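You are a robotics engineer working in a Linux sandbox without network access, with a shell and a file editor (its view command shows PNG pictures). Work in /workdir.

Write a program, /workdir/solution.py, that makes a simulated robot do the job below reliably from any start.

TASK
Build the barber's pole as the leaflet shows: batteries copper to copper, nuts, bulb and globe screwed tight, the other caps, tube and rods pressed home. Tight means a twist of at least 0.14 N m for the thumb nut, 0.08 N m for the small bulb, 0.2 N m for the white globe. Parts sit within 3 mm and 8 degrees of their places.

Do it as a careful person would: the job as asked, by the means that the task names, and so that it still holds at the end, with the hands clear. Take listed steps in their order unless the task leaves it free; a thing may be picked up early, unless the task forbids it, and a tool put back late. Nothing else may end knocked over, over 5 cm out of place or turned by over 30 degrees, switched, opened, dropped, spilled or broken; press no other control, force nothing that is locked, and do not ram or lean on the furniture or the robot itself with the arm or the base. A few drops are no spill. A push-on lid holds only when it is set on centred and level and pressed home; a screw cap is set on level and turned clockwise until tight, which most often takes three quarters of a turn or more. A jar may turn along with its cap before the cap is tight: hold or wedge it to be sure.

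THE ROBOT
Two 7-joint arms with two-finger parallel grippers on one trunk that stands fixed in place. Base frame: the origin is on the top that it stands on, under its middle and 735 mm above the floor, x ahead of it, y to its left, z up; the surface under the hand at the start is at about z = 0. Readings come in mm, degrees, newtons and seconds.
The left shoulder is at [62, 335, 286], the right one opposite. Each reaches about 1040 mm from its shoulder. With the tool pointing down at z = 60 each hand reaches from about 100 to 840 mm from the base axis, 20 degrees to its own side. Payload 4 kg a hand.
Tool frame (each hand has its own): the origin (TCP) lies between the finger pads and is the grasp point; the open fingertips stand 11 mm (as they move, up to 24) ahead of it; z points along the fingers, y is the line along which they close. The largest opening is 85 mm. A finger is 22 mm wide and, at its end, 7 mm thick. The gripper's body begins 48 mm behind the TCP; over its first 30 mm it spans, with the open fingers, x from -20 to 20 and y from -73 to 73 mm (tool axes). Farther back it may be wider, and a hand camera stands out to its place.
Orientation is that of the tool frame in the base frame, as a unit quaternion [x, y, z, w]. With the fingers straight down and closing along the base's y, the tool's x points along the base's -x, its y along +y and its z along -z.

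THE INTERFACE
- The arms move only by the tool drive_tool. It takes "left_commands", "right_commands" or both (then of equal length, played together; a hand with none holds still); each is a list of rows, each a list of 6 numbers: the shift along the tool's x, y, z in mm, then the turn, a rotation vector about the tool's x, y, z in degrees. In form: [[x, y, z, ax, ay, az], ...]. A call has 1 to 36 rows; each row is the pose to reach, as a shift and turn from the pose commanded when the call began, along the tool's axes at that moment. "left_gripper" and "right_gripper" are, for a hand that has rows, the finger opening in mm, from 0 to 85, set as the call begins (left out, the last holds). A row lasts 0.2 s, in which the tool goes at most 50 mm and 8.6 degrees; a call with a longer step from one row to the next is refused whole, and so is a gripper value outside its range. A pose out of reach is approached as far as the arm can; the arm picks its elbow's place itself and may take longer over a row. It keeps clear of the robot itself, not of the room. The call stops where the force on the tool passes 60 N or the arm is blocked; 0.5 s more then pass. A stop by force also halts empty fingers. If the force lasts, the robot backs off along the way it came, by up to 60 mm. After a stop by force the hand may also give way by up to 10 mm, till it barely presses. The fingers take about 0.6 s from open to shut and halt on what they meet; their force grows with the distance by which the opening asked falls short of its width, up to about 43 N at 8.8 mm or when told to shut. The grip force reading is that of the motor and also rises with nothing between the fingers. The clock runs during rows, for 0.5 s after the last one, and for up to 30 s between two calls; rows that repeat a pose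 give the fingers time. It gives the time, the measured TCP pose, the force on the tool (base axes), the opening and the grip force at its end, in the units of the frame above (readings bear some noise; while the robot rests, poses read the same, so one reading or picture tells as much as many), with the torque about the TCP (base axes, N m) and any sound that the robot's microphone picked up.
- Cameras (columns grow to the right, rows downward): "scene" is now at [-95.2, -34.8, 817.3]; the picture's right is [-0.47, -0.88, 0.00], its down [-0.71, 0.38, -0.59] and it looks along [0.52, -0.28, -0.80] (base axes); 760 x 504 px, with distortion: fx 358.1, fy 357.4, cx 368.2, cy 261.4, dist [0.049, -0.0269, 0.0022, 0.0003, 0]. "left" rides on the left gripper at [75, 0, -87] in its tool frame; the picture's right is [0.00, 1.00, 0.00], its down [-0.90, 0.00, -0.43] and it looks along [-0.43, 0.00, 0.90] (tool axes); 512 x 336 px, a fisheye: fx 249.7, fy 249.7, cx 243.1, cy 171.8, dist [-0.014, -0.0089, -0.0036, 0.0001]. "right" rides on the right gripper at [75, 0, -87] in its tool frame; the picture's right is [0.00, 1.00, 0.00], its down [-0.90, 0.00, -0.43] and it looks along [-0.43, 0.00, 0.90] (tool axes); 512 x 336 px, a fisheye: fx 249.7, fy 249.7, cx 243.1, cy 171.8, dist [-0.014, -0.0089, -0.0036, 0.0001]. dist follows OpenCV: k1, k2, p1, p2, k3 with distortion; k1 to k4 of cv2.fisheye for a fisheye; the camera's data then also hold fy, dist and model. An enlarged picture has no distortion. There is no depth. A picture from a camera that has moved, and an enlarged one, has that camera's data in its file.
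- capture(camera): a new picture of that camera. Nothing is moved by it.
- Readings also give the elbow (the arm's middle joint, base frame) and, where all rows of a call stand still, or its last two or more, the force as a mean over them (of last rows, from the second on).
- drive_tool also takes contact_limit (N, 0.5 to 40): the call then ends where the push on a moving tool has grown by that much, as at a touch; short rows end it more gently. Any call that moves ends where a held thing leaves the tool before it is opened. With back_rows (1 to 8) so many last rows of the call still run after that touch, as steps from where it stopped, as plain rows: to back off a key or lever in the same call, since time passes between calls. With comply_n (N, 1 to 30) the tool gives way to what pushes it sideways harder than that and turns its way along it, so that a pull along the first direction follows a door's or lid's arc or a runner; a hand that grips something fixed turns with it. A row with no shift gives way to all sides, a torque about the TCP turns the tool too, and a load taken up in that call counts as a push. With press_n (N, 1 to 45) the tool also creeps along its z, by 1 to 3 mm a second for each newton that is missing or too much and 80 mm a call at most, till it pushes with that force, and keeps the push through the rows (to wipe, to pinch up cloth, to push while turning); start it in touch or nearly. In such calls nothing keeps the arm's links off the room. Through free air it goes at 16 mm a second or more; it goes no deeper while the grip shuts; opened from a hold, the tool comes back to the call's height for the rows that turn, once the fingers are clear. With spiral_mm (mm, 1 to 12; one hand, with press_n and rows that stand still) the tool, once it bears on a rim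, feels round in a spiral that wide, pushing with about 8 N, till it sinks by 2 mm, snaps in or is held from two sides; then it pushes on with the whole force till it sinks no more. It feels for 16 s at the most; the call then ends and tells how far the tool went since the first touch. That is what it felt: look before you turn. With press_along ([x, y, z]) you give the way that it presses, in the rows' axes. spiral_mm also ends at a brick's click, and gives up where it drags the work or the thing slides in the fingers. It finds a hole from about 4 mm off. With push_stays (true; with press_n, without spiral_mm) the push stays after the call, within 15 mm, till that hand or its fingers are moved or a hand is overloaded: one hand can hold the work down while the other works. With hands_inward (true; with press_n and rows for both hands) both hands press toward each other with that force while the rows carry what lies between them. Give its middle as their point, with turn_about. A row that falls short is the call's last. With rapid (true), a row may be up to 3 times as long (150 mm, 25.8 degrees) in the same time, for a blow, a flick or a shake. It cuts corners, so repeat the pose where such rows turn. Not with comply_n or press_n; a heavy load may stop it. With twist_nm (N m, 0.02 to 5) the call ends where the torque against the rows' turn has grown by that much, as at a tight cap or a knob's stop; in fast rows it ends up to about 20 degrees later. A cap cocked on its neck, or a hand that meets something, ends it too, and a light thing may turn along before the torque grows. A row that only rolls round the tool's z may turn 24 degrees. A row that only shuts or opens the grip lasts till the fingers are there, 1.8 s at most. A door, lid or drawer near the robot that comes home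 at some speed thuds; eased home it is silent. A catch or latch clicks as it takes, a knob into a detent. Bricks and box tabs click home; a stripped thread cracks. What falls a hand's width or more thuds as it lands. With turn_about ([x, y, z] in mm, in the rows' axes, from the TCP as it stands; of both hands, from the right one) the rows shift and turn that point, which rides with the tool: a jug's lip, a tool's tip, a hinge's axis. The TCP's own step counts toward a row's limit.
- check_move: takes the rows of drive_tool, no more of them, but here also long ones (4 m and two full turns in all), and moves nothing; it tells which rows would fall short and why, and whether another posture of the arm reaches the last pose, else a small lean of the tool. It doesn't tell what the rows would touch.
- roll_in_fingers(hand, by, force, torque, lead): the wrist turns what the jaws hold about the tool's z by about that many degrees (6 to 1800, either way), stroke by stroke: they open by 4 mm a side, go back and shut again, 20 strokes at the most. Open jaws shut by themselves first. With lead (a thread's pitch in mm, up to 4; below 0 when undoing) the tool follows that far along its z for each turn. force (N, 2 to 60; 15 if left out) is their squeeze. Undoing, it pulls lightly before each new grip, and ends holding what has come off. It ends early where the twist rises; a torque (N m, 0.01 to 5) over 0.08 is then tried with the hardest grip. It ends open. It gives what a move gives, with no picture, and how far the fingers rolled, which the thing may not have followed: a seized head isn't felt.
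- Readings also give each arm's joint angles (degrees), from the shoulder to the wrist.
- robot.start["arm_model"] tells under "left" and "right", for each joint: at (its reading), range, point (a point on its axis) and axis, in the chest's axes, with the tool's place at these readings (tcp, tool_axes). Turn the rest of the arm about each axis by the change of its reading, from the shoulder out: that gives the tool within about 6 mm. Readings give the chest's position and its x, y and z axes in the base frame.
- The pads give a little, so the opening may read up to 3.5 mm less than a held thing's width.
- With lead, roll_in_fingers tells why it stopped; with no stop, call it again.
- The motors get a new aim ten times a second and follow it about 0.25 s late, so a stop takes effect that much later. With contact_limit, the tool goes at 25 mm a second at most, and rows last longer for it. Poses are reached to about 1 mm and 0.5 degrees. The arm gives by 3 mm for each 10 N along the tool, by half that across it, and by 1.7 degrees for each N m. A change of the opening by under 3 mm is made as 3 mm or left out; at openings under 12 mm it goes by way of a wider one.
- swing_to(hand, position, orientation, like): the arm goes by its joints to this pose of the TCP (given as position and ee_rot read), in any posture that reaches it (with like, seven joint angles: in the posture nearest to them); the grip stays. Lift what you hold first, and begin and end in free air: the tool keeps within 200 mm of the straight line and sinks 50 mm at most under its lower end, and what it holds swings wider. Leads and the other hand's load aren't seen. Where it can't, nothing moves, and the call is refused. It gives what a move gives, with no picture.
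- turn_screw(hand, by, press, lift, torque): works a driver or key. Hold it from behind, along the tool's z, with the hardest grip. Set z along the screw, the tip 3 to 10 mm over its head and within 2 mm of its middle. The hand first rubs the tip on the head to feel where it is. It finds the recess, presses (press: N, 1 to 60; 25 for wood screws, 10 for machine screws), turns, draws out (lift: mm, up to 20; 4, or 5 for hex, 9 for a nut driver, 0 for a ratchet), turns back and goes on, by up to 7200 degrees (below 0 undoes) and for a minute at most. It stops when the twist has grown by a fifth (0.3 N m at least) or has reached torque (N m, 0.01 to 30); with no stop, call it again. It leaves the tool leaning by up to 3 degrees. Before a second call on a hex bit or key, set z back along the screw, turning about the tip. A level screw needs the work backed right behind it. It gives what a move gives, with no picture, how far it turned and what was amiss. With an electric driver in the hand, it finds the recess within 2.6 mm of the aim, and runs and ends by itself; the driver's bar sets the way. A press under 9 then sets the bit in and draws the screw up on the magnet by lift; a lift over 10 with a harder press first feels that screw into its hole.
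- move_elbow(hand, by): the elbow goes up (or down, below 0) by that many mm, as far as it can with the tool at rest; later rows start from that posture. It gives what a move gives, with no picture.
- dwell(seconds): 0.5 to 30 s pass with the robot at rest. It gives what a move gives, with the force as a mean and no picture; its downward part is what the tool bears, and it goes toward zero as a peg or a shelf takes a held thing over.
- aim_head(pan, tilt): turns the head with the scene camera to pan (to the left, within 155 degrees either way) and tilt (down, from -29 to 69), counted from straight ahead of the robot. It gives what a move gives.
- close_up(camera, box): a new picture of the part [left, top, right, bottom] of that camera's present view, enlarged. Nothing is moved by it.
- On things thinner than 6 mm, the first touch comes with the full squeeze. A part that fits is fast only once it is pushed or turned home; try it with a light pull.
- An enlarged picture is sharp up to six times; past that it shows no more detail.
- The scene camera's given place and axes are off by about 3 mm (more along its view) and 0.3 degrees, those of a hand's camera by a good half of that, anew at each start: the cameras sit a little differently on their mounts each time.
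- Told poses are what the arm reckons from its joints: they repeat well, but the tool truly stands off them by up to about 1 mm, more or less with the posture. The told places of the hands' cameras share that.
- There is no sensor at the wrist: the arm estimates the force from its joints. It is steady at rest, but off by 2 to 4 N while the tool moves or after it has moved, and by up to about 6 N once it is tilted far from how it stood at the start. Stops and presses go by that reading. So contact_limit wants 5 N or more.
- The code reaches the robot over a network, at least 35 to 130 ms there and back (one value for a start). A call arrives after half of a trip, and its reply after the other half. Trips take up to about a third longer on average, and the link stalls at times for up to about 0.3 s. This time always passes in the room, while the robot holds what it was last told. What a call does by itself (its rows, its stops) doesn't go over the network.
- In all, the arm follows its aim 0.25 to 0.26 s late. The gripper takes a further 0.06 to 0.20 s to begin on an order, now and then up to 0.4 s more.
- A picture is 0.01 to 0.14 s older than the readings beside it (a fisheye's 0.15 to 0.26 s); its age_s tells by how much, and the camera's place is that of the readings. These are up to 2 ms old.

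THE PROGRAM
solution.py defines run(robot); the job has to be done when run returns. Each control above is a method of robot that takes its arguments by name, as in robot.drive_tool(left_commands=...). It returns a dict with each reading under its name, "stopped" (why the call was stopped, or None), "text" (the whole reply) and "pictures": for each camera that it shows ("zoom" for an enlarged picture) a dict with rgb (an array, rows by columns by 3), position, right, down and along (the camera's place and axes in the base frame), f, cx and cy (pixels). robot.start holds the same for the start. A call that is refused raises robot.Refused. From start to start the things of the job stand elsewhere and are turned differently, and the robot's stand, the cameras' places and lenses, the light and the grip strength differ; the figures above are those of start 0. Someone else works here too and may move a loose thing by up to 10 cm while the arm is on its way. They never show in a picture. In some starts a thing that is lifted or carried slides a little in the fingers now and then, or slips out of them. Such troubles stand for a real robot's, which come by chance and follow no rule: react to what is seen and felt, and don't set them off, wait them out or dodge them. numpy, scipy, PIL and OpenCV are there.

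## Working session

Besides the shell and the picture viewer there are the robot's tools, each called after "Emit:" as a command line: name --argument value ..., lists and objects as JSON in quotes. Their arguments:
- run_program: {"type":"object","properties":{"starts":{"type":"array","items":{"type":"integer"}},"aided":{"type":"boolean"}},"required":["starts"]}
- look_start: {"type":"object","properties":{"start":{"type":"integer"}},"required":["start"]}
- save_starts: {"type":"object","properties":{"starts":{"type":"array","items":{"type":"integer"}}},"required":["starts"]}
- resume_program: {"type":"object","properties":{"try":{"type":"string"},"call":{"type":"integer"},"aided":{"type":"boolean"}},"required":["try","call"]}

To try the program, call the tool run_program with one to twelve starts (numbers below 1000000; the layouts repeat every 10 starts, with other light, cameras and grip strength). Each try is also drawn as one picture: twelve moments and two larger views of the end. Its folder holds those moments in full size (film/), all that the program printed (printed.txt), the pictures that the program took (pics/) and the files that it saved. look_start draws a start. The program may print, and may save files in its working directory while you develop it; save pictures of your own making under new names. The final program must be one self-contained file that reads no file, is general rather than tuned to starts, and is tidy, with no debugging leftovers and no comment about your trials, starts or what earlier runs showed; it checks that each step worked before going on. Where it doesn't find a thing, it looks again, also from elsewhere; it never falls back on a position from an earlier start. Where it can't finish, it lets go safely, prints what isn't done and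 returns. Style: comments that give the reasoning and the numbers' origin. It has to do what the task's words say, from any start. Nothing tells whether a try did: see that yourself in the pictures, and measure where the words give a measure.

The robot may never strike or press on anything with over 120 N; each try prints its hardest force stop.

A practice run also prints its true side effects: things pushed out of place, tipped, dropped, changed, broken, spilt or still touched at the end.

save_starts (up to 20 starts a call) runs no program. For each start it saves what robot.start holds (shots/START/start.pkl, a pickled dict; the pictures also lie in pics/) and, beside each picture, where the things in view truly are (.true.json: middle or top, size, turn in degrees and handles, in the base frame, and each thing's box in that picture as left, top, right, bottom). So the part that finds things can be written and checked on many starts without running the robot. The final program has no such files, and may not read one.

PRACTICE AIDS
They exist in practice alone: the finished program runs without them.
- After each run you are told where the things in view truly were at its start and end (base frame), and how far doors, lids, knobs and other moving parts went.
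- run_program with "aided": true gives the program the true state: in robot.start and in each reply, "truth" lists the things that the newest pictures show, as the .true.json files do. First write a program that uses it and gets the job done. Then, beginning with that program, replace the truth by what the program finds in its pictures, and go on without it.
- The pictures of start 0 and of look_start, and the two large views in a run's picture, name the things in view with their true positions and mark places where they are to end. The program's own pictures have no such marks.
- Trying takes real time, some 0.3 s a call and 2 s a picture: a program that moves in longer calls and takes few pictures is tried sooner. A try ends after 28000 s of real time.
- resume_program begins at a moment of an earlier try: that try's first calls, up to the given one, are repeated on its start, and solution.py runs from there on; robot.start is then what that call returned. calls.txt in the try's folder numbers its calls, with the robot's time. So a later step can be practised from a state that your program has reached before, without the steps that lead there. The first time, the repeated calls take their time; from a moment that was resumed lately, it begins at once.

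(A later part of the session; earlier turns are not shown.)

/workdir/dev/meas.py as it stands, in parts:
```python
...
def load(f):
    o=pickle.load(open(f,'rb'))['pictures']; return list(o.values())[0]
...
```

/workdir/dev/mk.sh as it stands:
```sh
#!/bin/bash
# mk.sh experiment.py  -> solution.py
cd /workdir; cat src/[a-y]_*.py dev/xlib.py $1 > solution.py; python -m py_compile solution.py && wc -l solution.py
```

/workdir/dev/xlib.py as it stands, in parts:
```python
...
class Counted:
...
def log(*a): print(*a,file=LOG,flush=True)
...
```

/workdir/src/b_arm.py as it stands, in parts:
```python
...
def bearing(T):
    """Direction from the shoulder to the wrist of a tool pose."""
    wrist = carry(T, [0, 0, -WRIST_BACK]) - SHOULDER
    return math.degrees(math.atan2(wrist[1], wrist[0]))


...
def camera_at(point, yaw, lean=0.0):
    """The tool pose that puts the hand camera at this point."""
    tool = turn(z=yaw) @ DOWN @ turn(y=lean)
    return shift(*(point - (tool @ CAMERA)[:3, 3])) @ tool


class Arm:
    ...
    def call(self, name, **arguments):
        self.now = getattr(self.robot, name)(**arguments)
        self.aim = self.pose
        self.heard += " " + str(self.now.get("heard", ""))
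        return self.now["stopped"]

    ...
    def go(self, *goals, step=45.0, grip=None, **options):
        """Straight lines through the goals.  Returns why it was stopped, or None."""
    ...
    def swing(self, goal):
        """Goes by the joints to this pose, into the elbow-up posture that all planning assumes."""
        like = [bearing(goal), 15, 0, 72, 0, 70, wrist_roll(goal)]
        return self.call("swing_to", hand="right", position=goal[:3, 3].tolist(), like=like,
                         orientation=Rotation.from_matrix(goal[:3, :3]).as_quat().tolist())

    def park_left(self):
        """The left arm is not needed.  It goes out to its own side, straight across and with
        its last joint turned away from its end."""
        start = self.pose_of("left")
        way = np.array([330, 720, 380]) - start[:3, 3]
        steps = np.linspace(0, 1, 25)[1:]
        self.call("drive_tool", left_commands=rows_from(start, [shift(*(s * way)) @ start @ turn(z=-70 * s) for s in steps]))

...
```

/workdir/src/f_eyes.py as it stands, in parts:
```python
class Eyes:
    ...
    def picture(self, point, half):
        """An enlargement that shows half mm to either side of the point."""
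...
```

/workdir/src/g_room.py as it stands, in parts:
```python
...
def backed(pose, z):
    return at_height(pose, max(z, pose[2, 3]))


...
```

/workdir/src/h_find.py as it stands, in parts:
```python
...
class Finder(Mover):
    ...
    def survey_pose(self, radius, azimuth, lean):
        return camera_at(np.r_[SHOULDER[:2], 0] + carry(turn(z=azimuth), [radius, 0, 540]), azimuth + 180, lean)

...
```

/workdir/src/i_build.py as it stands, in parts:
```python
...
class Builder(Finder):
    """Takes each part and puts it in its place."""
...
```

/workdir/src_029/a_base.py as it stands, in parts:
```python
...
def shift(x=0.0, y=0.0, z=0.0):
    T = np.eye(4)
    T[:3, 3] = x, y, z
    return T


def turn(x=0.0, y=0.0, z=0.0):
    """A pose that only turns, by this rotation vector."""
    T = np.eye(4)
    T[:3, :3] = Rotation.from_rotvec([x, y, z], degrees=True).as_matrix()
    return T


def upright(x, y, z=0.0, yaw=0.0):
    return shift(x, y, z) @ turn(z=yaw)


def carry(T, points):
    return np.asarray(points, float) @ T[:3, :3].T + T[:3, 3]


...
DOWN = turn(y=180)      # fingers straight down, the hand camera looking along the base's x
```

```bash
cd /workdir; cat > dev/lg.sh <<'E'
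#!/bin/bash
grep -v travel $1/log.txt | grep -v '^stock' | grep -v '^ plan' | sed 's/stopped: the twist at the wrist rose to the torque asked for/TORQUE/; s/fingers rolled/rolled/' | cut -c1-${2:-140}
E
chmod +x dev/lg.sh; dev/lg.sh runs/031_start64 | head -60; dev/lg.sh runs/031_start63 | head -120
```

```text
 close look iron foot [(0.52, [410.3, -196.9], 141.2)]
mount [-2.44 -0.51  1.42] [ 0.23  0.24 -0.09] [ 411.4  -197.17] 141.42
== 0 the battery #34 t74
 sight 0.66 [-0.1 -1. ] 0.0
 close look battery [(0.6, [696.2, -508.8], 130.5), (0.1, [706.4, -520.7], -49.4)]
 still there 0.72 [-0.2 -0.2  0.1]
 in hand 0.63 [ 0.  -0.4  0.1] w 26.0
 in hand 0.60 [-0.  -0.4  0. ] w 26.0
 work 0.59 [1.  0.2]
  touch #51 [-0.1  0.5  0. ] F1 T(438 -165 z11 y-39 t4) 
  eased #51 [0. 0. 0.] F1 T(438 -165 z11 y-39 t4) 
 inspect 0.77 [ 0.1  0.1 -1. ] T(438 -165 z11 y-39 t4) []
== 1 the battery #54 t107
 sight 0.74 [-0.   1.7] -0.0
 close look battery [(0.59, [657.1, -542.0], 130.7), (0.11, [667.3, -553.9], -49.3)]
 still there 0.68 [-0.1 -0.1  0.2]
 in hand 0.62 [-0.  -0.4  0.1] w 25.6
 in hand 0.58 [-0.  -0.5  0.1] w 25.6
 work 0.73 [-0.3 -0.1]
  touch #70 [ 0.1 -0.1  0.2] F2 T(385 -229 z11 y141 t5) 
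  eased #70 [0. 0. 0.] F2 T(385 -229 z11 y141 t5) 
 inspect 0.77 [ 0.3  0.4 -0. ] T(385 -229 z11 y141 t5) []
== 2 the motor #73 t137
 sight 0.68 [-0.4 -0.7] -0.1
 close look motor [(0.73, [551.5, -117.1], 124.2), (0.18, [558.0, -126.5], 124.3)]
 still there 0.72 [ 0.4 -0.6 -0.2]
 in hand 0.67 [-0.  -0.4  0.2] w 32.3
 in hand 0.68 [ 0.  -0.4 -0.1] w 32.3
 work 0.61 [-0.1 -0.3]
  touch #88 [-0.6 -0.3  7.3] F1 T(411 -197 z19 y141 t0) 
  touch #90 [-0.3  1.3  7.1] F2 T(411 -195 z19 y141 t0) 
  touch #92 [-0.5 -0.6  7.4] F0 T(411 -197 z19 y142 t1) 
  touch #94 [ 0.8 -0.   4.2] F0 T(413 -196 z14 y141 t9) 
  touch #96 [ 0.1 -1.2  4.4] F-1 T(412 -197 z14 y141 t9) 
  touch #98 [1.4 0.3 4.1] F-0 T(413 -195 z14 y141 t9) 
  touch #100 [0.6 0.6 3.9] F1 T(413 -195 z13 y141 t10) 
  touch #102 [0.6 0.4 4.2] F1 T(412 -195 z14 y141 t9) 
  touch #104 [-0.8 -0.8  4.6] F-1 T(411 -196 z14 y141 t9) 
  touch #106 [-1.9 -2.3  4.7] F0 T(410 -198 z14 y141 t10) 
  touch #108 [-1.4 -1.7  4.4] F-2 T(411 -197 z14 y141 t9) 
  touch #110 [-0.3 -0.2  4.4] F2 T(412 -196 z14 y141 t9) 
  touch #112 [ 0.5 -1.   4.2] F0 T(413 -197 z14 y141 t10) 
  touch #114 [2.3 1.1 3. ] F2 T(414 -195 z12 y141 t9) 
  touch #116 [2.2 0.9 2.6] F1 T(414 -195 z12 y141 t9) 
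  touch #118 [2.2 0.8 2.6] F1 T(414 -195 z12 y141 t9) 
  touch #120 [1.2 1.4 3.9] F1 T(413 -194 z14 y141 t9) 
TROUBLE the motor does not go into its place [ 412. -196.   16.] T(413 -194 z14 y141 t9)
== 2 the motor #121 t202
 sight 0.69 [-0.3 -0. ] 0.1
 in hand 0.55 [-0.  -0.4  1.1] w 32.3
 work 0.63 [ 0.2 -0.1]
  touch #128 [0.3 0.3 9.1] F1 T(412 -195 z19 y141 t9) 
  touch #130 [-1.5  0.4  9.4] F-0 T(410 -195 z19 y141 t9) 
  touch #132 [-0.4 -1.   4.6] F1 T(411 -197 z14 y141 t9) 
  touch #134 [-0.2 -0.5  4.3] F-1 T(412 -196 z14 y141 t10) 
  touch #136 [ 0.6 -0.7  4.3] F0 T(413 -196 z14 y141 t10) 
  touch #138 [1.3 0.8 4.3] F-0 T(413 -195 z13 y141 t9) 
  touch #140 [0.7 0.6 4.3] F0 T(412 -195 z14 y141 t9) 
  touch #142 [0.6 0.3 4.3] F-0 T(412 -196 z14 y141 t9) 
  touch #144 [-0.9 -1.4  4.6] F-1 T(411 -197 z14 y141 t9) 
 close look iron foot [(0.57, [407.2, -203.2], 133.4)]
mount [ 2.1   1.56 -1.55] [ 0.22 -0.2   0.  ] [ 406.39 -204.1 ] 133.17
== 0 the battery #34 t72
 sight 0.63 [0.4 0.1] 0.0
 close look battery [(0.53, [742.1, -460.1], 153.3), (0.11, [756.1, -467.1], -26.5)]
 still there 0.71 [ 0.4  0.7 -0.3]
 in hand 0.61 [-0.   1.2 -0.1] w 25.5
 in hand 0.60 [-0.   1.1 -0.3] w 25.5
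 work 0.61 [0.1 0.1]
  touch #49 [-0.2 -0.1 -1. ] F3 T(437 -174 z10 y-47 t8) 
  eased #49 [0. 0. 0.] F3 T(437 -174 z10 y-47 t8) 
 inspect 0.72 [-0.2 -0.2 -1.2] T(437 -175 z9 y-47 t11) []
== 1 the battery #52 t101
 sight 0.64 [-0.5 -0.4] 0.0
 close look battery [(0.58, [718.7, -506.9], 153.3), (0.11, [732.7, -514.0], -26.6)]
 still there 0.68 [ 0.4  0.9 -0.2]
 in hand 0.60 [ 0.   1.1 -0.4] w 25.5
 in hand 0.57 [ 0.   1.1 -0.3] w 25.5
 work 0.68 [-0.4  0.1]
  touch #68 [-0.1  0.1  0.4] F1 T(375 -232 z11 y133 t4) 
  eased #68 [0. 0. 0.] F1 T(375 -232 z11 y133 t4) 
 inspect 0.73 [-0.2 -0.2  0.2] T(376 -231 z10 y133 t8) []
== 2 the motor #71 t130
 sight 0.70 [ 0.4 -1.1] 0.0
 close look motor [(0.75, [640.7, -185.5], 157.9), (0.15, [637.2, -190.7], 178.9)]
 still there 0.75 [-0.1  0.  -0.3]
 in hand 0.69 [0.  1.  0.8] w 32.3
 in hand 0.68 [-0.   1.   0.5] w 32.3
 work 0.67 [-0.1  0. ]
  touch #86 [0.6 0.7 7.5] F-1 T(407 -204 z19 y133 t0) 
  touch #88 [-1.1  0.9  0.6] F-1 T(406 -203 z12 y134 t0) 
  eased #88 [0. 0. 0.] F-1 T(406 -203 z12 y134 t0) 
 inspect 0.64 [-0.3  0.3  2.2] T(406 -203 z12 y134 t0) []
== 3 the red cover #91 t157
 sight 0.74 [-1.2  1. ] 0.1
 marks 0.82 [-0.  0.] 0.0
 close look red cover [(0.66, [534.6, -372.1], 136.0)]
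 still there 0.72 [ 0.2  0.2 -0.2]
 in hand 0.69 [0.  1.  0.7] w 51.9
 in hand 0.72 [0.  0.9 0.7] w 51.9
 work 0.46 [ 0.2 -5.5]
  touch #106 [ 0.3 -0.4  0.8] F-2 T(406 -204 z13 y133 t0) 
  eased #106 [0. 0. 0.] F-2 T(406 -204 z13 y133 t0) 
 inspect 0.55 [-0.2 -0.2 -1.5] T(406 -204 z14 y133 t0) []
== 4 the thumb nut #109 t183
 sight 0.74 [ 0.2 -1.3] -0.0
 marks 0.80 [-0.2  1.1] 0.0
 close look thumb nut [(0.6, [622.3, -257.8], 0.0), (0.2, [615.1, -269.0], 0.0)]
 still there 0.56 [-0.  -0.   0.5]
 in hand 0.64 [0.  1.2 0.2] w 20.5
TROUBLE the thumb nut slipped out of the fingers [ 623. -258.   20.] T(624 -255 z0 y152 t0)
== 4 the thumb nut #122 t197
 sight 0.73 [0.3 0. ] -0.1
 marks 0.80 [-0.1  0.9] 0.0
 close look thumb nut [(0.59, [623.6, -257.2], 0.0), (0.16, [613.5, -257.6], 0.0)]
 still there 0.58 [-0.1 -0.1  0.6]
 in hand 0.63 [-0.   1.2  0.5] w 20.5
TROUBLE the thumb nut slipped out of the fingers [ 554. -255.   50.] T(588 -220 z0 y102 t0)
== 4 the thumb nut #135 t213
 sight 0.72 [ 1.4 -0.6] -0.1
 marks 0.82 [0.1 0.8] 0.0
 close look thumb nut []
 close look thumb nut [(0.59, [658.6, -249.5], 0.0), (0.13, [650.2, -254.2], 0.0)]
 still there 0.51 [-0.2  0.7 -0.2]
 in hand 0.60 [-0.   1.3  0.2] w 20.5
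 in hand 0.58 [-0.   1.2  0.1] w 20.5
 work 0.73 [-1.   0.1]
  touch #154 [ 0.2 -0.  13.1] F0 T(452 -251 z59 y57 t180) 
  touch #156 [ 1.1  0.7 13.2] F-1 T(452 -250 z59 y57 t180) 
  touch #158 [ 0.8  0.6 13.3] F-0 T(452 -250 z59 y57 t180) 
  touch #160 [-0.7  0.9  3.1] F-1 T(451 -250 z49 y57 t180) 
  eased #160 [0. 0. 0.] F-1 T(451 -250 z49 y57 t180) 
 rolls -140 140
  turned #178 [ 1.7  3.  -4.5] F1 T(450 -250 z46 y77 t179) 
  roll t344 #181 [-1.1  1.3 -4.3] F-1 T(450 -250 z46 y45 t180) rolled: 400.0 | strokes: 3
  roll t376 #182 [-1.1  0.9 -2.7] F-2 T(450 -250 z46 y5 t180) rolled: 400.0 | strokes: 3
  roll t417 #183 [-0.7  0.4 -1. ] F-2 T(450 -250 z46 y-35 t180) rolled: 400.0 | strokes: 4
  roll t449 #184 [-0.3  0.6  0.7] F-1 T(450 -251 z46 y-76 t180) rolled: 400.0 | strokes: 4
  roll t482 #185 [0.6 1.1 2.1] F-0 T(450 -250 z46 y-115 t180) rolled: 400.0 | strokes: 4
  roll t524 #186 [0.7 0.2 1.4] F-1 T(450 -251 z46 y-156 t180) rolled: 400.0 | strokes: 3
TROUBLE the thumb nut does not come tight [ 451. -252.   46.] T(450 -251 z46 y-156 t180)
== 4 the thumb nut #188 t526
 rolls -140 140
  roll t572 #191 [-0.3  1.3  2.7] F-0 T(450 -249 z46 y149 t180) rolled: 400.0 | strokes: 4
  roll t604 #192 [-0.6  1.   4.5] F-2 T(449 -250 z46 y109 t180) rolled: 400.0 | strokes: 4
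  roll t636 #193 [-0.2  0.8  6.5] F-1 T(450 -250 z46 y69 t180) rolled: 400.0 | strokes: 3
  roll t677 #194 [-0.6  1.3  9. ] F-1 T(450 -250 z46 y29 t180) rolled: 400.0 | strokes: 4
  roll t679 #195 [-0.7 -0.3 10.9] F-1 T(451 -249 z46 y22 t180) rolled: 0.0 | strokes: 0 | stopped: the grip shut on nothing
  roll t681 #196 [-0.5 -0.2 10.9] F-1 T(451 -249 z46 y22 t180) rolled: 0.0 | strokes: 0 | stopped: the jaws are shut, and hold nothing
TROUBLE the thumb nut does not come tight [ 451. -252.   46.] T(451 -249 z46 y22 t180)
GAVE UP the thumb nut could not be put in its place
```

```bash
cd /workdir; dev/lg.sh runs/031_start61 150 | grep -v 'close look\|eased'
```

```text
mount [2.1  0.39 1.5 ] [ 0.12 -0.03  0.53] [ 435.9  -248.19] 139.29
== 0 the battery #34 t76
 sight 0.70 [0.3 0.7] -0.0
 still there 0.75 [ 0.8  0.7 -0.2]
 in hand 0.64 [ 0. -0. -0.] w 26.0
 in hand 0.61 [ 0.   0.3 -1.2] w 25.6
 work 0.66 [-0.6 -0.1]
  touch #51 [-0.7  0.2  0.1] F3 T(463 -216 z11 y-41 t5) 
 inspect 0.76 [-0.5 -0.5 -0.4] T(463 -217 z10 y-41 t8) []
== 1 the battery #54 t111
 sight 0.78 [-0.3 -1.2] 0.0
 still there 0.77 [ 0.6  0.5 -0.1]
 in hand 0.63 [-0.  -0.1 -0.2] w 25.6
 in hand 0.60 [ 0.   0.3 -1.3] w 25.6
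 work 0.76 [0.4 0.5]
  touch #70 [ 0.3 -0.2  0. ] F3 T(408 -280 z11 y139 t4) 
 inspect 0.74 [0.5 0.6 0.2] T(409 -279 z10 y140 t8) []
== 2 the motor #73 t141
 sight 0.69 [0.5 0.2] 0.0
 still there 0.72 [-0.7  0.6  0.3]
 in hand 0.70 [-0.  -0.1  0.6] w 32.5
 in hand 0.73 [-0.  -0.1  0.4] w 32.5
 work 0.68 [-1.2  0.5]
  touch #88 [0.8 0.4 7.2] F2 T(437 -248 z19 y140 t0) 
  touch #90 [-0.5  0.5 -0. ] F2 T(436 -248 z12 y140 t0) 
 inspect 0.75 [-0.6  0.5 -0.1] T(436 -248 z12 y140 t0) []
== 3 the red cover #93 t169
 sight 0.74 [0. 0.] -0.0
 marks 0.81 [ 0. -0.] -0.0
 still there 0.61 [-0.2  0.3 -0.6]
 in hand 0.58 [ 0.  -0.1  0.9] w 52.0
 in hand 0.56 [ 0.  -0.1  0.8] w 52.0
 work 0.00 [0. 0.]
  touch #108 [ 0.8 -0.1  0.3] F0 T(437 -248 z14 y140 t0) 
 inspect 0.51 [ 0.4 -0.3 -1.8] T(437 -248 z14 y140 t0) []
== 4 the thumb nut #111 t195
 sight 0.72 [1.  0.4] -0.1
 marks 0.55 [-0.8 -0.7] 0.0
 still there 0.59 [ 0.9  0.5 -0.4]
TROUBLE the fingers did not get hold of the thumb nut [ 676. -271.    0.] T(693 -326 z0 y125 t0)
== 4 the thumb nut #121 t211
 sight 0.73 [-0.   0.5] 0.0
 marks 0.60 [-0.8 -0.9] 0.0
 still there 0.53 [-0.1 -0.2 -0.7]
 in hand 0.66 [ 0.  -0.1  1.4] w 20.4
 in hand 0.67 [ 0.  -0.1  1.4] w 20.4
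 work 0.51 [0.3 0.3]
  touch #140 [-0.6  1.1  6. ] F-1 T(485 -289 z52 y161 t0) 
 rolls -140 140
  turned #158 [-0.4  0.8 -6. ] F1 T(485 -290 z46 y160 t0) 
  roll t330 #161 [-0.8  0.3 -5.3] F-1 T(485 -290 z46 y145 t0) rolled: 11.0 | strokes: 2 | TORQUE
 inspect 0.54 [-0.   0.  -1.2] T(485 -290 z46 y145 t0) []
== 5 the thumb nut #163 t331
 sight 0.69 [ 0.3 -1.7] -0.1
 marks 0.75 [-1.5 -0.2] 0.0
 still there 0.54 [-0.4  1.   0.5]
 in hand 0.61 [-0.   0.2  0.3] w 20.4
 in hand 0.62 [-0.  -0.   0.2] w 20.4
 work 0.73 [-0.6  1.3]
  touch #178 [-0.4  0.9  6.1] F2 T(387 -207 z52 y153 t0) 
 rolls -140 140
  turned #196 [-0.4  1.1 -6.3] F1 T(387 -207 z46 y175 t0) 
  roll t445 #199 [-1.6 -1.3 -5.2] F0 T(387 -207 z46 y139 t0) rolled: 45.0 | strokes: 2 | TORQUE
  roll t456 #200 [-1.8 -1.3 -5.3] F2 T(387 -207 z46 y135 t0) rolled: 2.0 | strokes: 2 | TORQUE
 inspect 0.53 [-0.1  0.1 -1.5] T(387 -207 z46 y135 t0) []
== 6 the switch cap #202 t457
 sight 0.47 [0.7 0.4] 0.2
 marks 0.99 [-0. -0.] 0.0
 still there 0.54 [-0.4 -0.2  0.8]
 in hand 0.65 [-0.  -0.1 -0.5] w 19.2
 in hand 0.67 [ 0.  -0.1 -0.6] w 19.2
 work 0.68 [-0.4  0.2]
  touch #217 [-0.4  0.5  1.1] F3 T(396 -297 z47 y75 t0) 
  press16 #218 [-0.3  0.7 -0.2] F15 T(396 -297 z46 y77 t0) heard: snap
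 inspect 0.53 [-0.7  0.4 -0.4] T(396 -297 z46 y77 t0) ['snap']
== 7 the drive disc #222 t485
 sight 0.64 [-0.3  0. ] 0.0
 marks 0.88 [-1.8 -0.1] 0.0
 still there 0.72 [-0.3  0.3 -0.3]
 in hand 0.66 [ 0.   0.1 -0.1] w 15.6
 in hand 0.65 [ 0.   0.1 -0. ] w 15.6
 work 0.69 [-0.5  1. ]
  touch #237 [ 0.3 -0.   8.7] F3 T(437 -249 z60 y176 t1) 
  touch #239 [ 0.9 -0.   8.9] F1 T(437 -249 z60 y177 t1) 
  touch #241 [1.1 0.9 8.6] F1 T(437 -248 z60 y176 t0) 
  touch #243 [-1.6  0.9  8.5] F1 T(435 -248 z60 y176 t0) 
  touch #245 [-1.1 -0.2  8.5] F2 T(435 -249 z60 y176 t1) 
  touch #247 [ 0.  -1.6  8.8] F2 T(436 -251 z60 y177 t0) 
  touch #249 [ 0.5 -0.9  8.8] F3 T(437 -250 z60 y176 t1) 
  touch #251 [3.1 1.5 8.6] F1 T(439 -247 z60 y176 t1) 
  touch #253 [0.6 1.4 1.1] F3 T(437 -248 z52 y176 t0) 
  press16 #254 [0.6 1.3 0.7] F17 T(437 -248 z52 y176 t0) 
  press24 #255 [ 0.8  1.2 -0.6] F24 T(437 -248 z50 y176 t1) heard: snap
 inspect 0.70 [-0.   0.  -0.1] T(436 -248 z51 y176 t0) ['snap']
== 8 the striped drum #259 t535
 sight 0.69 [-0.1  0.2] -0.0
 marks 0.61 [1.  0.4] 0.0
 still there 0.65 [-0.6  0.2 -1.3]
 in hand 0.54 [-0.  -0.   1.2] w 42.4
 in hand 0.55 [-0.  -0.3  1. ] w 42.4
 work 0.66 [-0.1  0.2]
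  touch #274 [-0.3  0.2  0.2] F2 T(437 -248 z55 y119 t0) 
 inspect 0.59 [-1.2  0.4 -1.7] T(436 -248 z55 y119 t0) []
== 9 the clear tube #277 t562
 sight 0.59 [-0.5 -0.5] 0.1
 still there 0.58 [-0.2  0.2  0.2]
 in hand 0.46 [ 0.1 -0.1  0.2] w 58.4
 in hand 0.39 [-0.2  0.  -0.8] w 58.4
 work 0.69 [ 0.4 -0.8]
  touch #292 [-0.2  1.2 14. ] F0 T(436 -248 z60 y132 t0) 
  touch #294 [ 0.6 -0.2 13.8] F-1 T(437 -250 z60 y132 t1) 
  touch #296 [1.  0.7 1.3] F-0 T(438 -249 z47 y132 t0) 
  press16 #297 [2.6 0.9 1. ] F15 T(438 -249 z47 y132 t0) 
  press24 #298 [ 1.1  1.8 -2.2] F21 T(438 -248 z46 y131 t0) heard: snap
 inspect 0.64 [-0.3  0.8 -1.3] T(438 -248 z46 y131 t0) ['snap']
== 10 the guard rod #302 t610
 sight 0.60 [1.5 1.2] -0.1
 still there 0.77 [-0.3 -0.6 -1.6]
 in hand 0.67 [-0.  -0.1  0.8] w 9.6
 in hand 0.65 [-0.  -0.2  1.5] w 9.6
 work 0.64 [-1.2 -0.4]
 steer 0.83 0.93 [0.2 0.3] [0.9 0.2]
  touch #319 [ 0.6  0.7 10.5] F0 T(392 -251 z56 y134 t0) 
 steer 0.82 0.87 [ 0.5 -0.1] [-0.6 -0. ]
  touch #323 [0.2 0.1 2. ] F2 T(392 -252 z47 y134 t0) 
  press16 #324 [0.2 0.2 0.6] F17 T(392 -252 z46 y134 t0) heard: snap
 inspect 0.78 [-0.2 -0.3 -0.1] T(392 -252 z46 y134 t0) ['snap']
== 11 the guard rod #328 t649
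 sight 0.59 [-2.4  0.2] 0.1
 still there 0.75 [ 0.4  0.5 -0.1]
 in hand 0.65 [ 0.  -0.1  0.3] w 10.0
 in hand 0.62 [ 0.  -0.2  0.3] w 10.0
 work 0.56 [ 1.1 -0.5]
 steer 0.80 0.88 [-0.6  0.3] [-0.9  1.5]
  touch #346 [-0.1 -0.3  1.4] F1 T(441 -294 z47 y83 t0) 
  press16 #347 [ 0.4 -0.2 -0.1] F15 T(442 -294 z46 y83 t0) heard: snap
 inspect 0.79 [-0.1  0.   0.3] T(441 -294 z46 y83 t0) ['snap']
== 12 the guard rod #351 t688
 sight 0.64 [ 1.  -1.2] -0.1
 still there 0.79 [-0.5  0.4 -0.3]
 in hand 0.64 [ 0.  -0.   0.4] w 10.0
 in hand 0.65 [ 0.  -0.1  0.4] w 10.0
 work 0.69 [0.  0.9]
 steer 0.85 0.88 [-0.3  0.1] [-0.7 -0.3]
  touch #368 [ 0.1 -0.5  1.1] F4 T(484 -245 z47 y83 t0) 
  press16 #369 [ 0.7 -0.2 -0.1] F15 T(484 -244 z46 y83 t0) heard: snap
 inspect 0.76 [ 0.   0.4 -0.8] T(483 -244 z46 y83 t0) ['snap']
== 13 the guard rod #373 t721
 sight 0.64 [0.9 0.7] -0.1
 still there 0.79 [-0.4 -0.7 -0.7]
 in hand 0.64 [-0.  -0.1  0.6] w 9.6
 in hand 0.66 [-0.  -0.1  0.6] w 9.6
 work 0.61 [-1.2 -0.3]
 steer 0.80 0.86 [0.  0.1] [0.6 0.2]
  touch #390 [0.3 0.3 1.2] F1 T(434 -202 z47 y74 t0) 
  press16 #391 [ 1.  -0.1 -0.1] F15 T(435 -202 z46 y74 t1) heard: snap
 inspect 0.80 [-0.4  0.  -0.3] T(434 -202 z46 y74 t0) ['snap']
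== 14 the blue top plate #395 t753
 sight 0.57 [ 0.2 -0.4] 0.1
 marks 0.64 [-0.3  0.1] -0.0
 still there 0.77 [-0.8  0.9 -0.2]
 in hand 0.69 [ 0.  -0.1 -0.3] w 50.8
 in hand 0.58 [-0.  -0.1  0.4] w 50.8
 work 0.42 [-0.7  0. ]
  touch #410 [-0.1  0.6  1.9] F1  heard: pop, pop, pop, pop
  press16 #411 [-0.4  1.   0.3] F14  heard: snap
 inspect 0.61 [-0.5  0.4  0.3]  ['pop,', 'pop,', 'pop,', 'pop', 'snap']
== 15 the lamp holder #415 t783
 sight 0.71 [-0.2 -0.7] 1.4
 still there 0.86 [-0.4  0.7 -0.5]
 in hand 0.76 [-0. -0.  1.] w 24.0
 in hand 0.70 [-0. -0.  1.] w 24.0
 work 0.68 [-0.6  1.1]
  touch #430 [ 0.7 -0.1 21. ] F2  
  touch #432 [ 0.5  0.3 20.4] F1  
  touch #434 [ 1.6  0.6 21. ] F0  
  touch #436 [-0.6  1.  14.7] F1  
  press16 #437 [-0.2  0.7  4.8] F13  
  press24 #438 [ 0.4  1.4 -0.9] F23  heard: snap
 inspect 0.87 [-0.2  1.1 -0.7]  ['snap']
== 16 the bulb #442 t822
 sight 0.63 [-0.4  0.1] 0.0
 marks 0.61 [0.1 0.2] 0.0
 still there 0.76 [-0.2  0.3 -1.9]
 in hand 0.63 [-0.  -0.1  1.6] w 22.8
 in hand 0.64 [ 0.  -0.1  1.5] w 22.8
 work 0.71 [-0.4  0.9]
  touch #457 [-0.2  1.   6.6] F-0  
 rolls -140 140
  roll t853 #461 [ 0.1 -0.  -0.3] F-0  heard: pop | rolled: 41.0 | strokes: 1 | stopped: it has come off its thread and is still held
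  roll t876 #462 [ 0.5  0.4 -3.2] F-0  rolled: 400.0 | strokes: 3
  roll t918 #463 [ 1.   1.  -5.4] F0  rolled: 400.0 | strokes: 4
  roll t953 #464 [ 0.9  2.  -6. ] F1  rolled: 400.0 | strokes: 4
  roll t990 #465 [-0.2  1.5 -6.1] F0  rolled: 400.0 | strokes: 4
  roll t1028 #466 [ 0.4  1.3 -6.1] F0  rolled: 400.0 | strokes: 3
TROUBLE the bulb does not come tight [ 438. -249.  232.] 
== 16 the bulb #468 t1030
 rolls -140 140
  roll t1080 #471 [-0.2  1.2  0.2] F1  rolled: 400.0 | strokes: 4
  roll t1116 #472 [0.1 1.5 0.2] F0  rolled: 400.0 | strokes: 4
  roll t1155 #473 [0.3 1.4 0.1] F2  rolled: 400.0 | strokes: 3
  roll t1194 #474 [-2.1  1.8  1.2] F-1  rolled: 400.0 | strokes: 3
  roll t1240 #475 [-0.5  2.4  1.3] F-0  rolled: 400.0 | strokes: 4
  roll t1279 #476 [-0.6  1.7  1.7] F2  rolled: 400.0 | strokes: 4
TROUBLE the bulb does not come tight [ 438. -249.  232.] 
== 16 the bulb #478 t1281
 rolls -140 140
  roll t1312 #481 [-0.2  0.9 -1.3] F-0  rolled: 400.0 | strokes: 3
  roll t1352 #482 [-0.2  0.9 -2.4] F-0  rolled: 400.0 | strokes: 3
  roll t1399 #483 [ 0.2  1.5 -1.3] F0  rolled: 400.0 | strokes: 4
  roll t1437 #484 [ 0.3  1.3 -1.1] F1  rolled: 400.0 | strokes: 4
  roll t1474 #485 [ 0.9  1.8 -0.9] F1  rolled: 400.0 | strokes: 4
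  roll t1511 #486 [ 2.5  2.9 -0.8] F1  rolled: 400.0 | strokes: 3
TROUBLE the bulb does not come tight [ 438. -249.  232.] 
== 16 the bulb #488 t1513
 rolls -140 140
  roll t1563 #491 [-0.8 -0.1  0.5] F0  rolled: 400.0 | strokes: 4
  roll t1611 #492 [-0.4  0.9  0.1] F-0  rolled: 400.0 | strokes: 6
  roll t1649 #493 [-0.8  0.5 -0.1] F-1  rolled: 400.0 | strokes: 3
  roll t1687 #494 [-0.7  2.8 -0.8] F0  rolled: 400.0 | strokes: 3
  roll t1734 #495 [-0.3  2.3 -0.8] F-0  rolled: 400.0 | strokes: 4
  roll t1772 #496 [ 0.4  3.2 -1.2] F-0  rolled: 400.0 | strokes: 4
TROUBLE the bulb does not come tight [ 438. -249.  232.] 
GAVE UP the bulb could not be put in its place
```

```bash
cd /workdir; cat x/e15.py; python - <<'E'
import pickle
st=pickle.load(open('/workdir/shots/3/start.pkl','rb')); print(st['right_ee_rot'],st['right_position'],st['right_joint angles']); print({k:v for k,v in st['pictures']['right'].items() if k!='rgb'})
E
sed -n 112,124p runs/031_start61/calls.txt; ls runs/030_start52/pics | wc -l
```

```text
def run(robot):
    b=Builder(Counted(robot)); arm=b.arm
    arm.park_left(); arm.go(backed(arm.aim, 400)); arm.swing(b.survey_pose(*b.SURVEY[0]))
    def look(tag):
        p=robot.close_up(camera='right',box=[200,100,300,200])['pictures']['zoom']
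        C=shift(*p['position']); C[:3,:3]=Rotation.from_matrix(np.c_[p['right'],p['down'],p['along']]).as_matrix()
        T=arm.pose; N=T@CAMERA
        log(tag,T[:3,3].round(1),'yaw %.0f'%yaw_of(T),'tool',(inv(T)@C-CAMERA)[:3,3].round(2),'base',(C-N)[:3,3].round(2),'rot',rotvec(inv(N)@C).round(2),rotvec(C@inv(N)).round(2),'err',(T-arm.aim)[:3,3].round(1))
    for x,y,z,yaw,lean in ((450,-200,260,180,0),(450,-200,260,90,0),(450,-200,260,270,0),(450,-200,260,300,0),(680,-450,230,180,0),(680,-450,230,100,0),(250,0,260,230,0),(450,-200,260,180,30)):
        G=shift(x,y,z)@turn(z=yaw)@DOWN@turn(y=lean)
        arm.go(G); look('now  '); 
        if yaw in (90,270): arm.call('dwell',seconds=1); look('later')
[0.001, 1.0, 0.0, 0.0] [508.3, -454.6, 267.2] [15.7, 28.1, 49.3, 85.8, -21.6, 76.0, -144.5]
{'position': array([ 432.8, -453.4,  353.9]), 'right': array([ 2.5e-03,  1.0e+00, -5.0e-04]), 'down': array([ 0.9029, -0.002 ,  0.4297]), 'along': array([ 0.4297, -0.0015, -0.9029]), 'f': 249.7, 'cx': 243.1, 'cy': 171.8, 'fy': 249.7, 'dist': array([-0.014 , -0.0089, -0.0036,  0.0001]), 'model': 'fisheye', 'age_s': 0.193}
112 199.2 s drive_tool
113 199.3 s close_up
114 202.1 s drive_tool
115 202.2 s close_up
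116 204.6 s drive_tool
117 204.7 s close_up
118 206.7 s drive_tool
119 207.9 s drive_tool
120 209.5 s drive_tool
121 210.8 s drive_tool
122 214.0 s drive_tool
123 214.2 s close_up
124 216.9 s drive_tool
26
```

View /workdir/runs/031_start61/film.png

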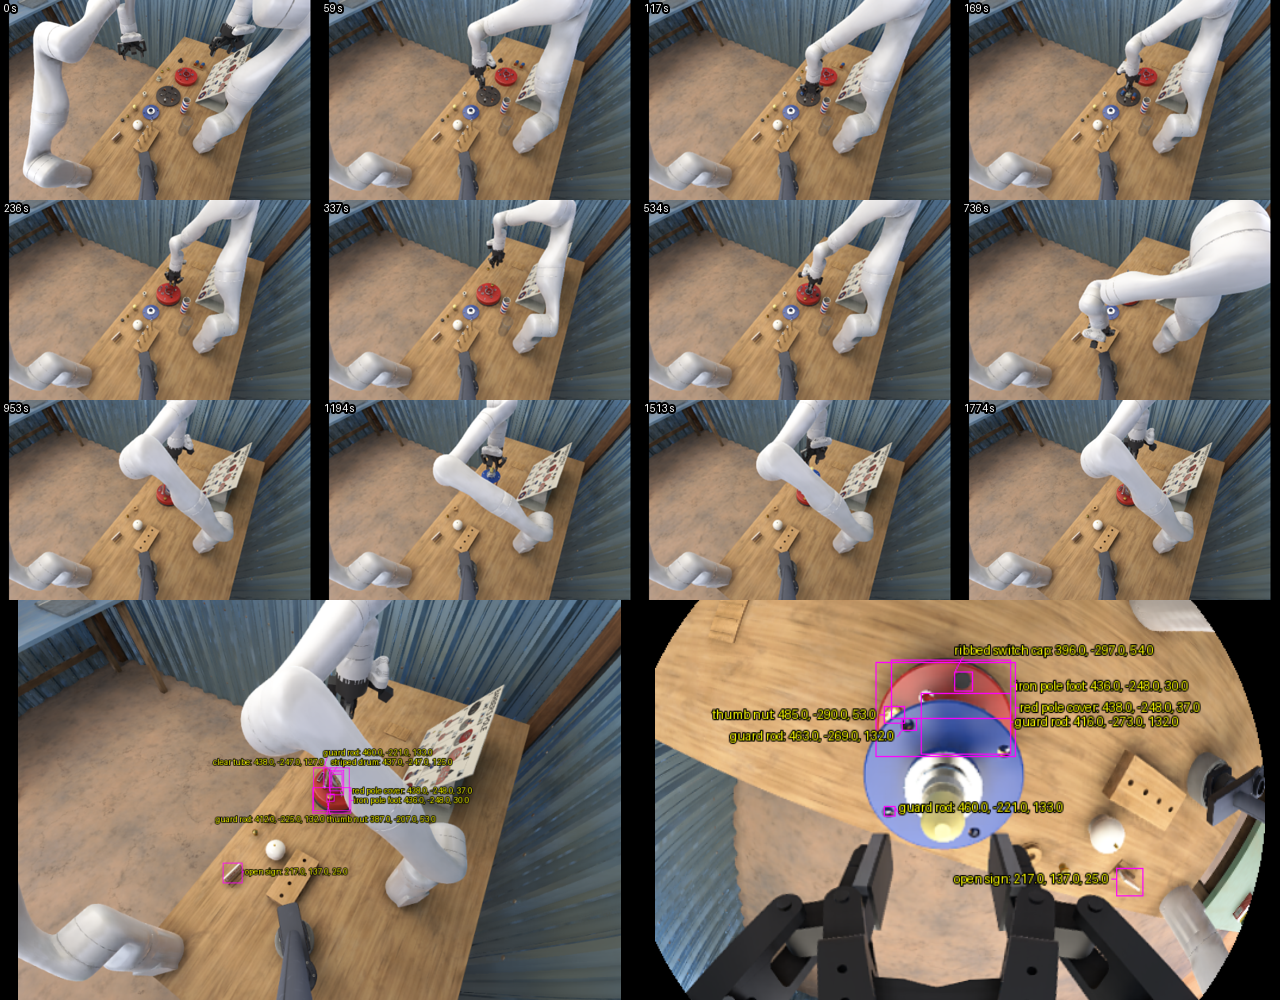

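```bash
cd /workdir; cat > x/e16.py <<'E'
def run(robot):
    b=Builder(Counted(robot)); arm=b.arm
    t=[t for t in robot.start['truth'] if 'foot' in t['name']][0]
    F=upright(*t['centre'][:2],0,t['yaw']); data=[]
    arm.park_left(); arm.go(backed(arm.aim, 400)); arm.swing(b.survey_pose(*b.SURVEY[0]))
    ahead=bearing(F@DOWN)+170; middle=carry(F,[0,0,12])
    def look(tag,G):
        for k in range(2):
            b.eyes.picture(middle,110)
            data.append(dict(tag=tag,k=k,n=arm.robot.n,goal=G,aim=arm.aim,pose=arm.pose,joints=arm.now['right_joint angles'],F=F))
            if k==0: aim=arm.aim; arm.call('dwell',seconds=0.8); arm.aim=aim
    first=True
    for yaw,h,aside in ((-120,240,60),(-120,240,0),(-120,130,0),(0,130,0),(120,130,0),(120,240,0),(0,240,0),(0,240,-60)):
        G=shift(*middle)@turn(z=ahead)@shift(aside,0,h)@turn(z=yaw)@DOWN
        if first: arm.go(backed(G,arm.aim[2,3])); first=False
        arm.go(G); look('tcp',G)
    for yaw in (-130,-45,45,130):
        G=camera_at(middle+[0,0,215],ahead+yaw)
        arm.go(G); look('cam',G)
    pickle.dump(data,open('data.pkl','wb'))
E
dev/mk.sh x/e16.py
```

```text
1444 solution.py
```

Emit:
run_program --starts '[61,63,64]' --aided true

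```text
start 61: the program ran to its end; ended at 73 s after 52 calls; force stops 0; side effects: none; picture: runs/032_start61/film.png
truly, at the start (base frame, mm): iron pole foot middle [436.0, -248.0, 30.0], turned 140.0 degrees; gear motor middle [606.0, -224.0, 24.0], turned 136.0 degrees; round battery middle [649.0, -601.0, 19.0], turned 132.0 degrees; round battery middle [688.0, -566.0, 19.0], turned 132.0 degrees; red pole cover middle [571.0, -430.0, 23.0], turned 119.0 degrees; striped drum middle [293.0, -307.0, 70.0], turned 120.0 degrees; open sign middle [217.0, 137.0, 25.0], turned 126.0 degrees; thumb nut middle [677.0, -270.0, 7.0], turned 168.0 degrees; thumb nut middle [693.0, -326.0, 7.0], turned 125.0 degrees; ribbed switch cap middle [324.0, 94.0, 8.0], turned 123.0 degrees; drive disc middle [763.0, -457.0, 15.0], turned 157.0 degrees; clear tube middle [156.0, -254.0, 80.0], turned 162.0 degrees; guard rod middle [202.0, -74.0, 92.0], turned 134.0 degrees; guard rod middle [174.0, -45.0, 92.0], turned 134.0 degrees; guard rod middle [146.0, -16.0, 92.0], turned 134.0 degrees; guard rod middle [118.0, 12.0, 92.0], turned 134.0 degrees
truly, at the end (base frame, mm): iron pole foot middle [436.0, -248.0, 30.0], turned 140.0 degrees; gear motor middle [606.0, -224.0, 24.0], turned 136.0 degrees; round battery middle [649.0, -601.0, 19.0], turned 132.0 degrees; round battery middle [688.0, -566.0, 19.0], turned 132.0 degrees; red pole cover middle [571.0, -430.0, 23.0], turned 119.0 degrees; striped drum middle [293.0, -307.0, 70.0], turned 120.0 degrees; open sign middle [217.0, 137.0, 25.0], turned 126.0 degrees; thumb nut middle [677.0, -270.0, 7.0], turned 168.0 degrees; thumb nut middle [693.0, -326.0, 7.0], turned 125.0 degrees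; ribbed switch cap middle [324.0, 94.0, 8.0], turned 123.0 degrees; drive disc middle [763.0, -457.0, 15.0], turned 157.0 degrees; clear tube middle [156.0, -254.0, 80.0], turned 162.0 degrees; guard rod middle [202.0, -74.0, 92.0], turned 134.0 degrees; guard rod middle [174.0, -45.0, 92.0], turned 134.0 degrees; guard rod middle [146.0, -16.0, 92.0], turned 134.0 degrees; guard rod middle [118.0, 12.0, 92.0], turned 134.0 degrees

start 63: the program ran to its end; ended at 68 s after 52 calls; force stops 0; side effects: none; picture: runs/032_start63/film.png
truly, at the start (base frame, mm): iron pole foot middle [406.0, -203.0, 30.0], turned 133.0 degrees; gear motor middle [640.0, -184.0, 24.0], turned 158.0 degrees; round battery middle [720.0, -504.0, 19.0], turned 153.0 degrees; round battery middle [743.0, -458.0, 19.0], turned 153.0 degrees; red pole cover middle [536.0, -370.0, 23.0], turned 136.0 degrees; striped drum middle [287.0, -300.0, 70.0], turned 159.0 degrees; open sign middle [206.0, 148.0, 25.0], turned 152.0 degrees; thumb nut middle [588.0, -220.0, 7.0], turned 102.0 degrees; thumb nut middle [623.0, -256.0, 7.0], turned 148.0 degrees; ribbed switch cap middle [271.0, 187.0, 8.0], turned 146.0 degrees; drive disc middle [723.0, -252.0, 15.0], turned 142.0 degrees; clear tube middle [171.0, -157.0, 80.0], turned 169.0 degrees; guard rod middle [148.0, 25.0, 92.0], turned 132.0 degrees; guard rod middle [121.0, 55.0, 92.0], turned 132.0 degrees; guard rod middle [94.0, 84.0, 92.0], turned 132.0 degrees; guard rod middle [67.0, 114.0, 92.0], turned 132.0 degrees
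truly, at the end (base frame, mm): iron pole foot middle [406.0, -203.0, 30.0], turned 133.0 degrees; gear motor middle [640.0, -184.0, 24.0], turned 158.0 degrees; round battery middle [720.0, -504.0, 19.0], turned 153.0 degrees; round battery middle [743.0, -458.0, 19.0], turned 153.0 degrees; red pole cover middle [536.0, -370.0, 23.0], turned 136.0 degrees; striped drum middle [287.0, -300.0, 70.0], turned 159.0 degrees; open sign middle [206.0, 148.0, 25.0], turned 152.0 degrees; thumb nut middle [588.0, -220.0, 7.0], turned 102.0 degrees; thumb nut middle [623.0, -256.0, 7.0], turned 148.0 degrees; ribbed switch cap middle [271.0, 187.0, 8.0], turned 146.0 degrees; drive disc middle [723.0, -252.0, 15.0], turned 142.0 degrees; clear tube middle [171.0, -157.0, 80.0], turned 169.0 degrees; guard rod middle [148.0, 25.0, 92.0], turned 132.0 degrees; guard rod middle [121.0, 55.0, 92.0], turned 132.0 degrees; guard rod middle [94.0, 84.0, 92.0], turned 132.0 degrees; guard rod middle [67.0, 114.0, 92.0], turned 132.0 degrees

start 64: the program ran to its end; ended at 70 s after 52 calls; force stops 0; side effects: none; picture: runs/032_start64/film.png
truly, at the start (base frame, mm): iron pole foot middle [412.0, -197.0, 30.0], turned 141.0 degrees; gear motor middle [552.0, -117.0, 24.0], turned 124.0 degrees; round battery middle [656.0, -542.0, 19.0], turned 130.0 degrees; round battery middle [696.0, -509.0, 19.0], turned 130.0 degrees; red pole cover middle [543.0, -394.0, 23.0], turned 126.0 degrees; striped drum middle [258.0, -115.0, 70.0], turned 129.0 degrees; open sign middle [216.0, 158.0, 25.0], turned 135.0 degrees; thumb nut middle [678.0, -180.0, 7.0], turned 127.0 degrees; thumb nut middle [714.0, -379.0, 7.0], turned 112.0 degrees; ribbed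 switch cap middle [279.0, 202.0, 8.0], turned 139.0 degrees; drive disc middle [752.0, -327.0, 15.0], turned 170.0 degrees; clear tube middle [171.0, -139.0, 80.0], turned 123.0 degrees; guard rod middle [180.0, -17.0, 92.0], turned 129.0 degrees; guard rod middle [155.0, 14.0, 92.0], turned 129.0 degrees; guard rod middle [130.0, 46.0, 92.0], turned 129.0 degrees; guard rod middle [105.0, 77.0, 92.0], turned 129.0 degrees
truly, at the end (base frame, mm): iron pole foot middle [412.0, -197.0, 30.0], turned 141.0 degrees; gear motor middle [552.0, -117.0, 24.0], turned 124.0 degrees; round battery middle [656.0, -542.0, 19.0], turned 130.0 degrees; round battery middle [696.0, -509.0, 19.0], turned 130.0 degrees; red pole cover middle [543.0, -394.0, 23.0], turned 126.0 degrees; striped drum middle [258.0, -115.0, 70.0], turned 129.0 degrees; open sign middle [216.0, 158.0, 25.0], turned 135.0 degrees; thumb nut middle [678.0, -180.0, 7.0], turned 127.0 degrees; thumb nut middle [714.0, -379.0, 7.0], turned 112.0 degrees; ribbed switch cap middle [279.0, 202.0, 8.0], turned 139.0 degrees; drive disc middle [752.0, -327.0, 15.0], turned 170.0 degrees; clear tube middle [171.0, -139.0, 80.0], turned 123.0 degrees; guard rod middle [180.0, -17.0, 92.0], turned 129.0 degrees; guard rod middle [155.0, 14.0, 92.0], turned 129.0 degrees; guard rod middle [130.0, 46.0, 92.0], turned 129.0 degrees; guard rod middle [105.0, 77.0, 92.0], turned 129.0 degrees
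```

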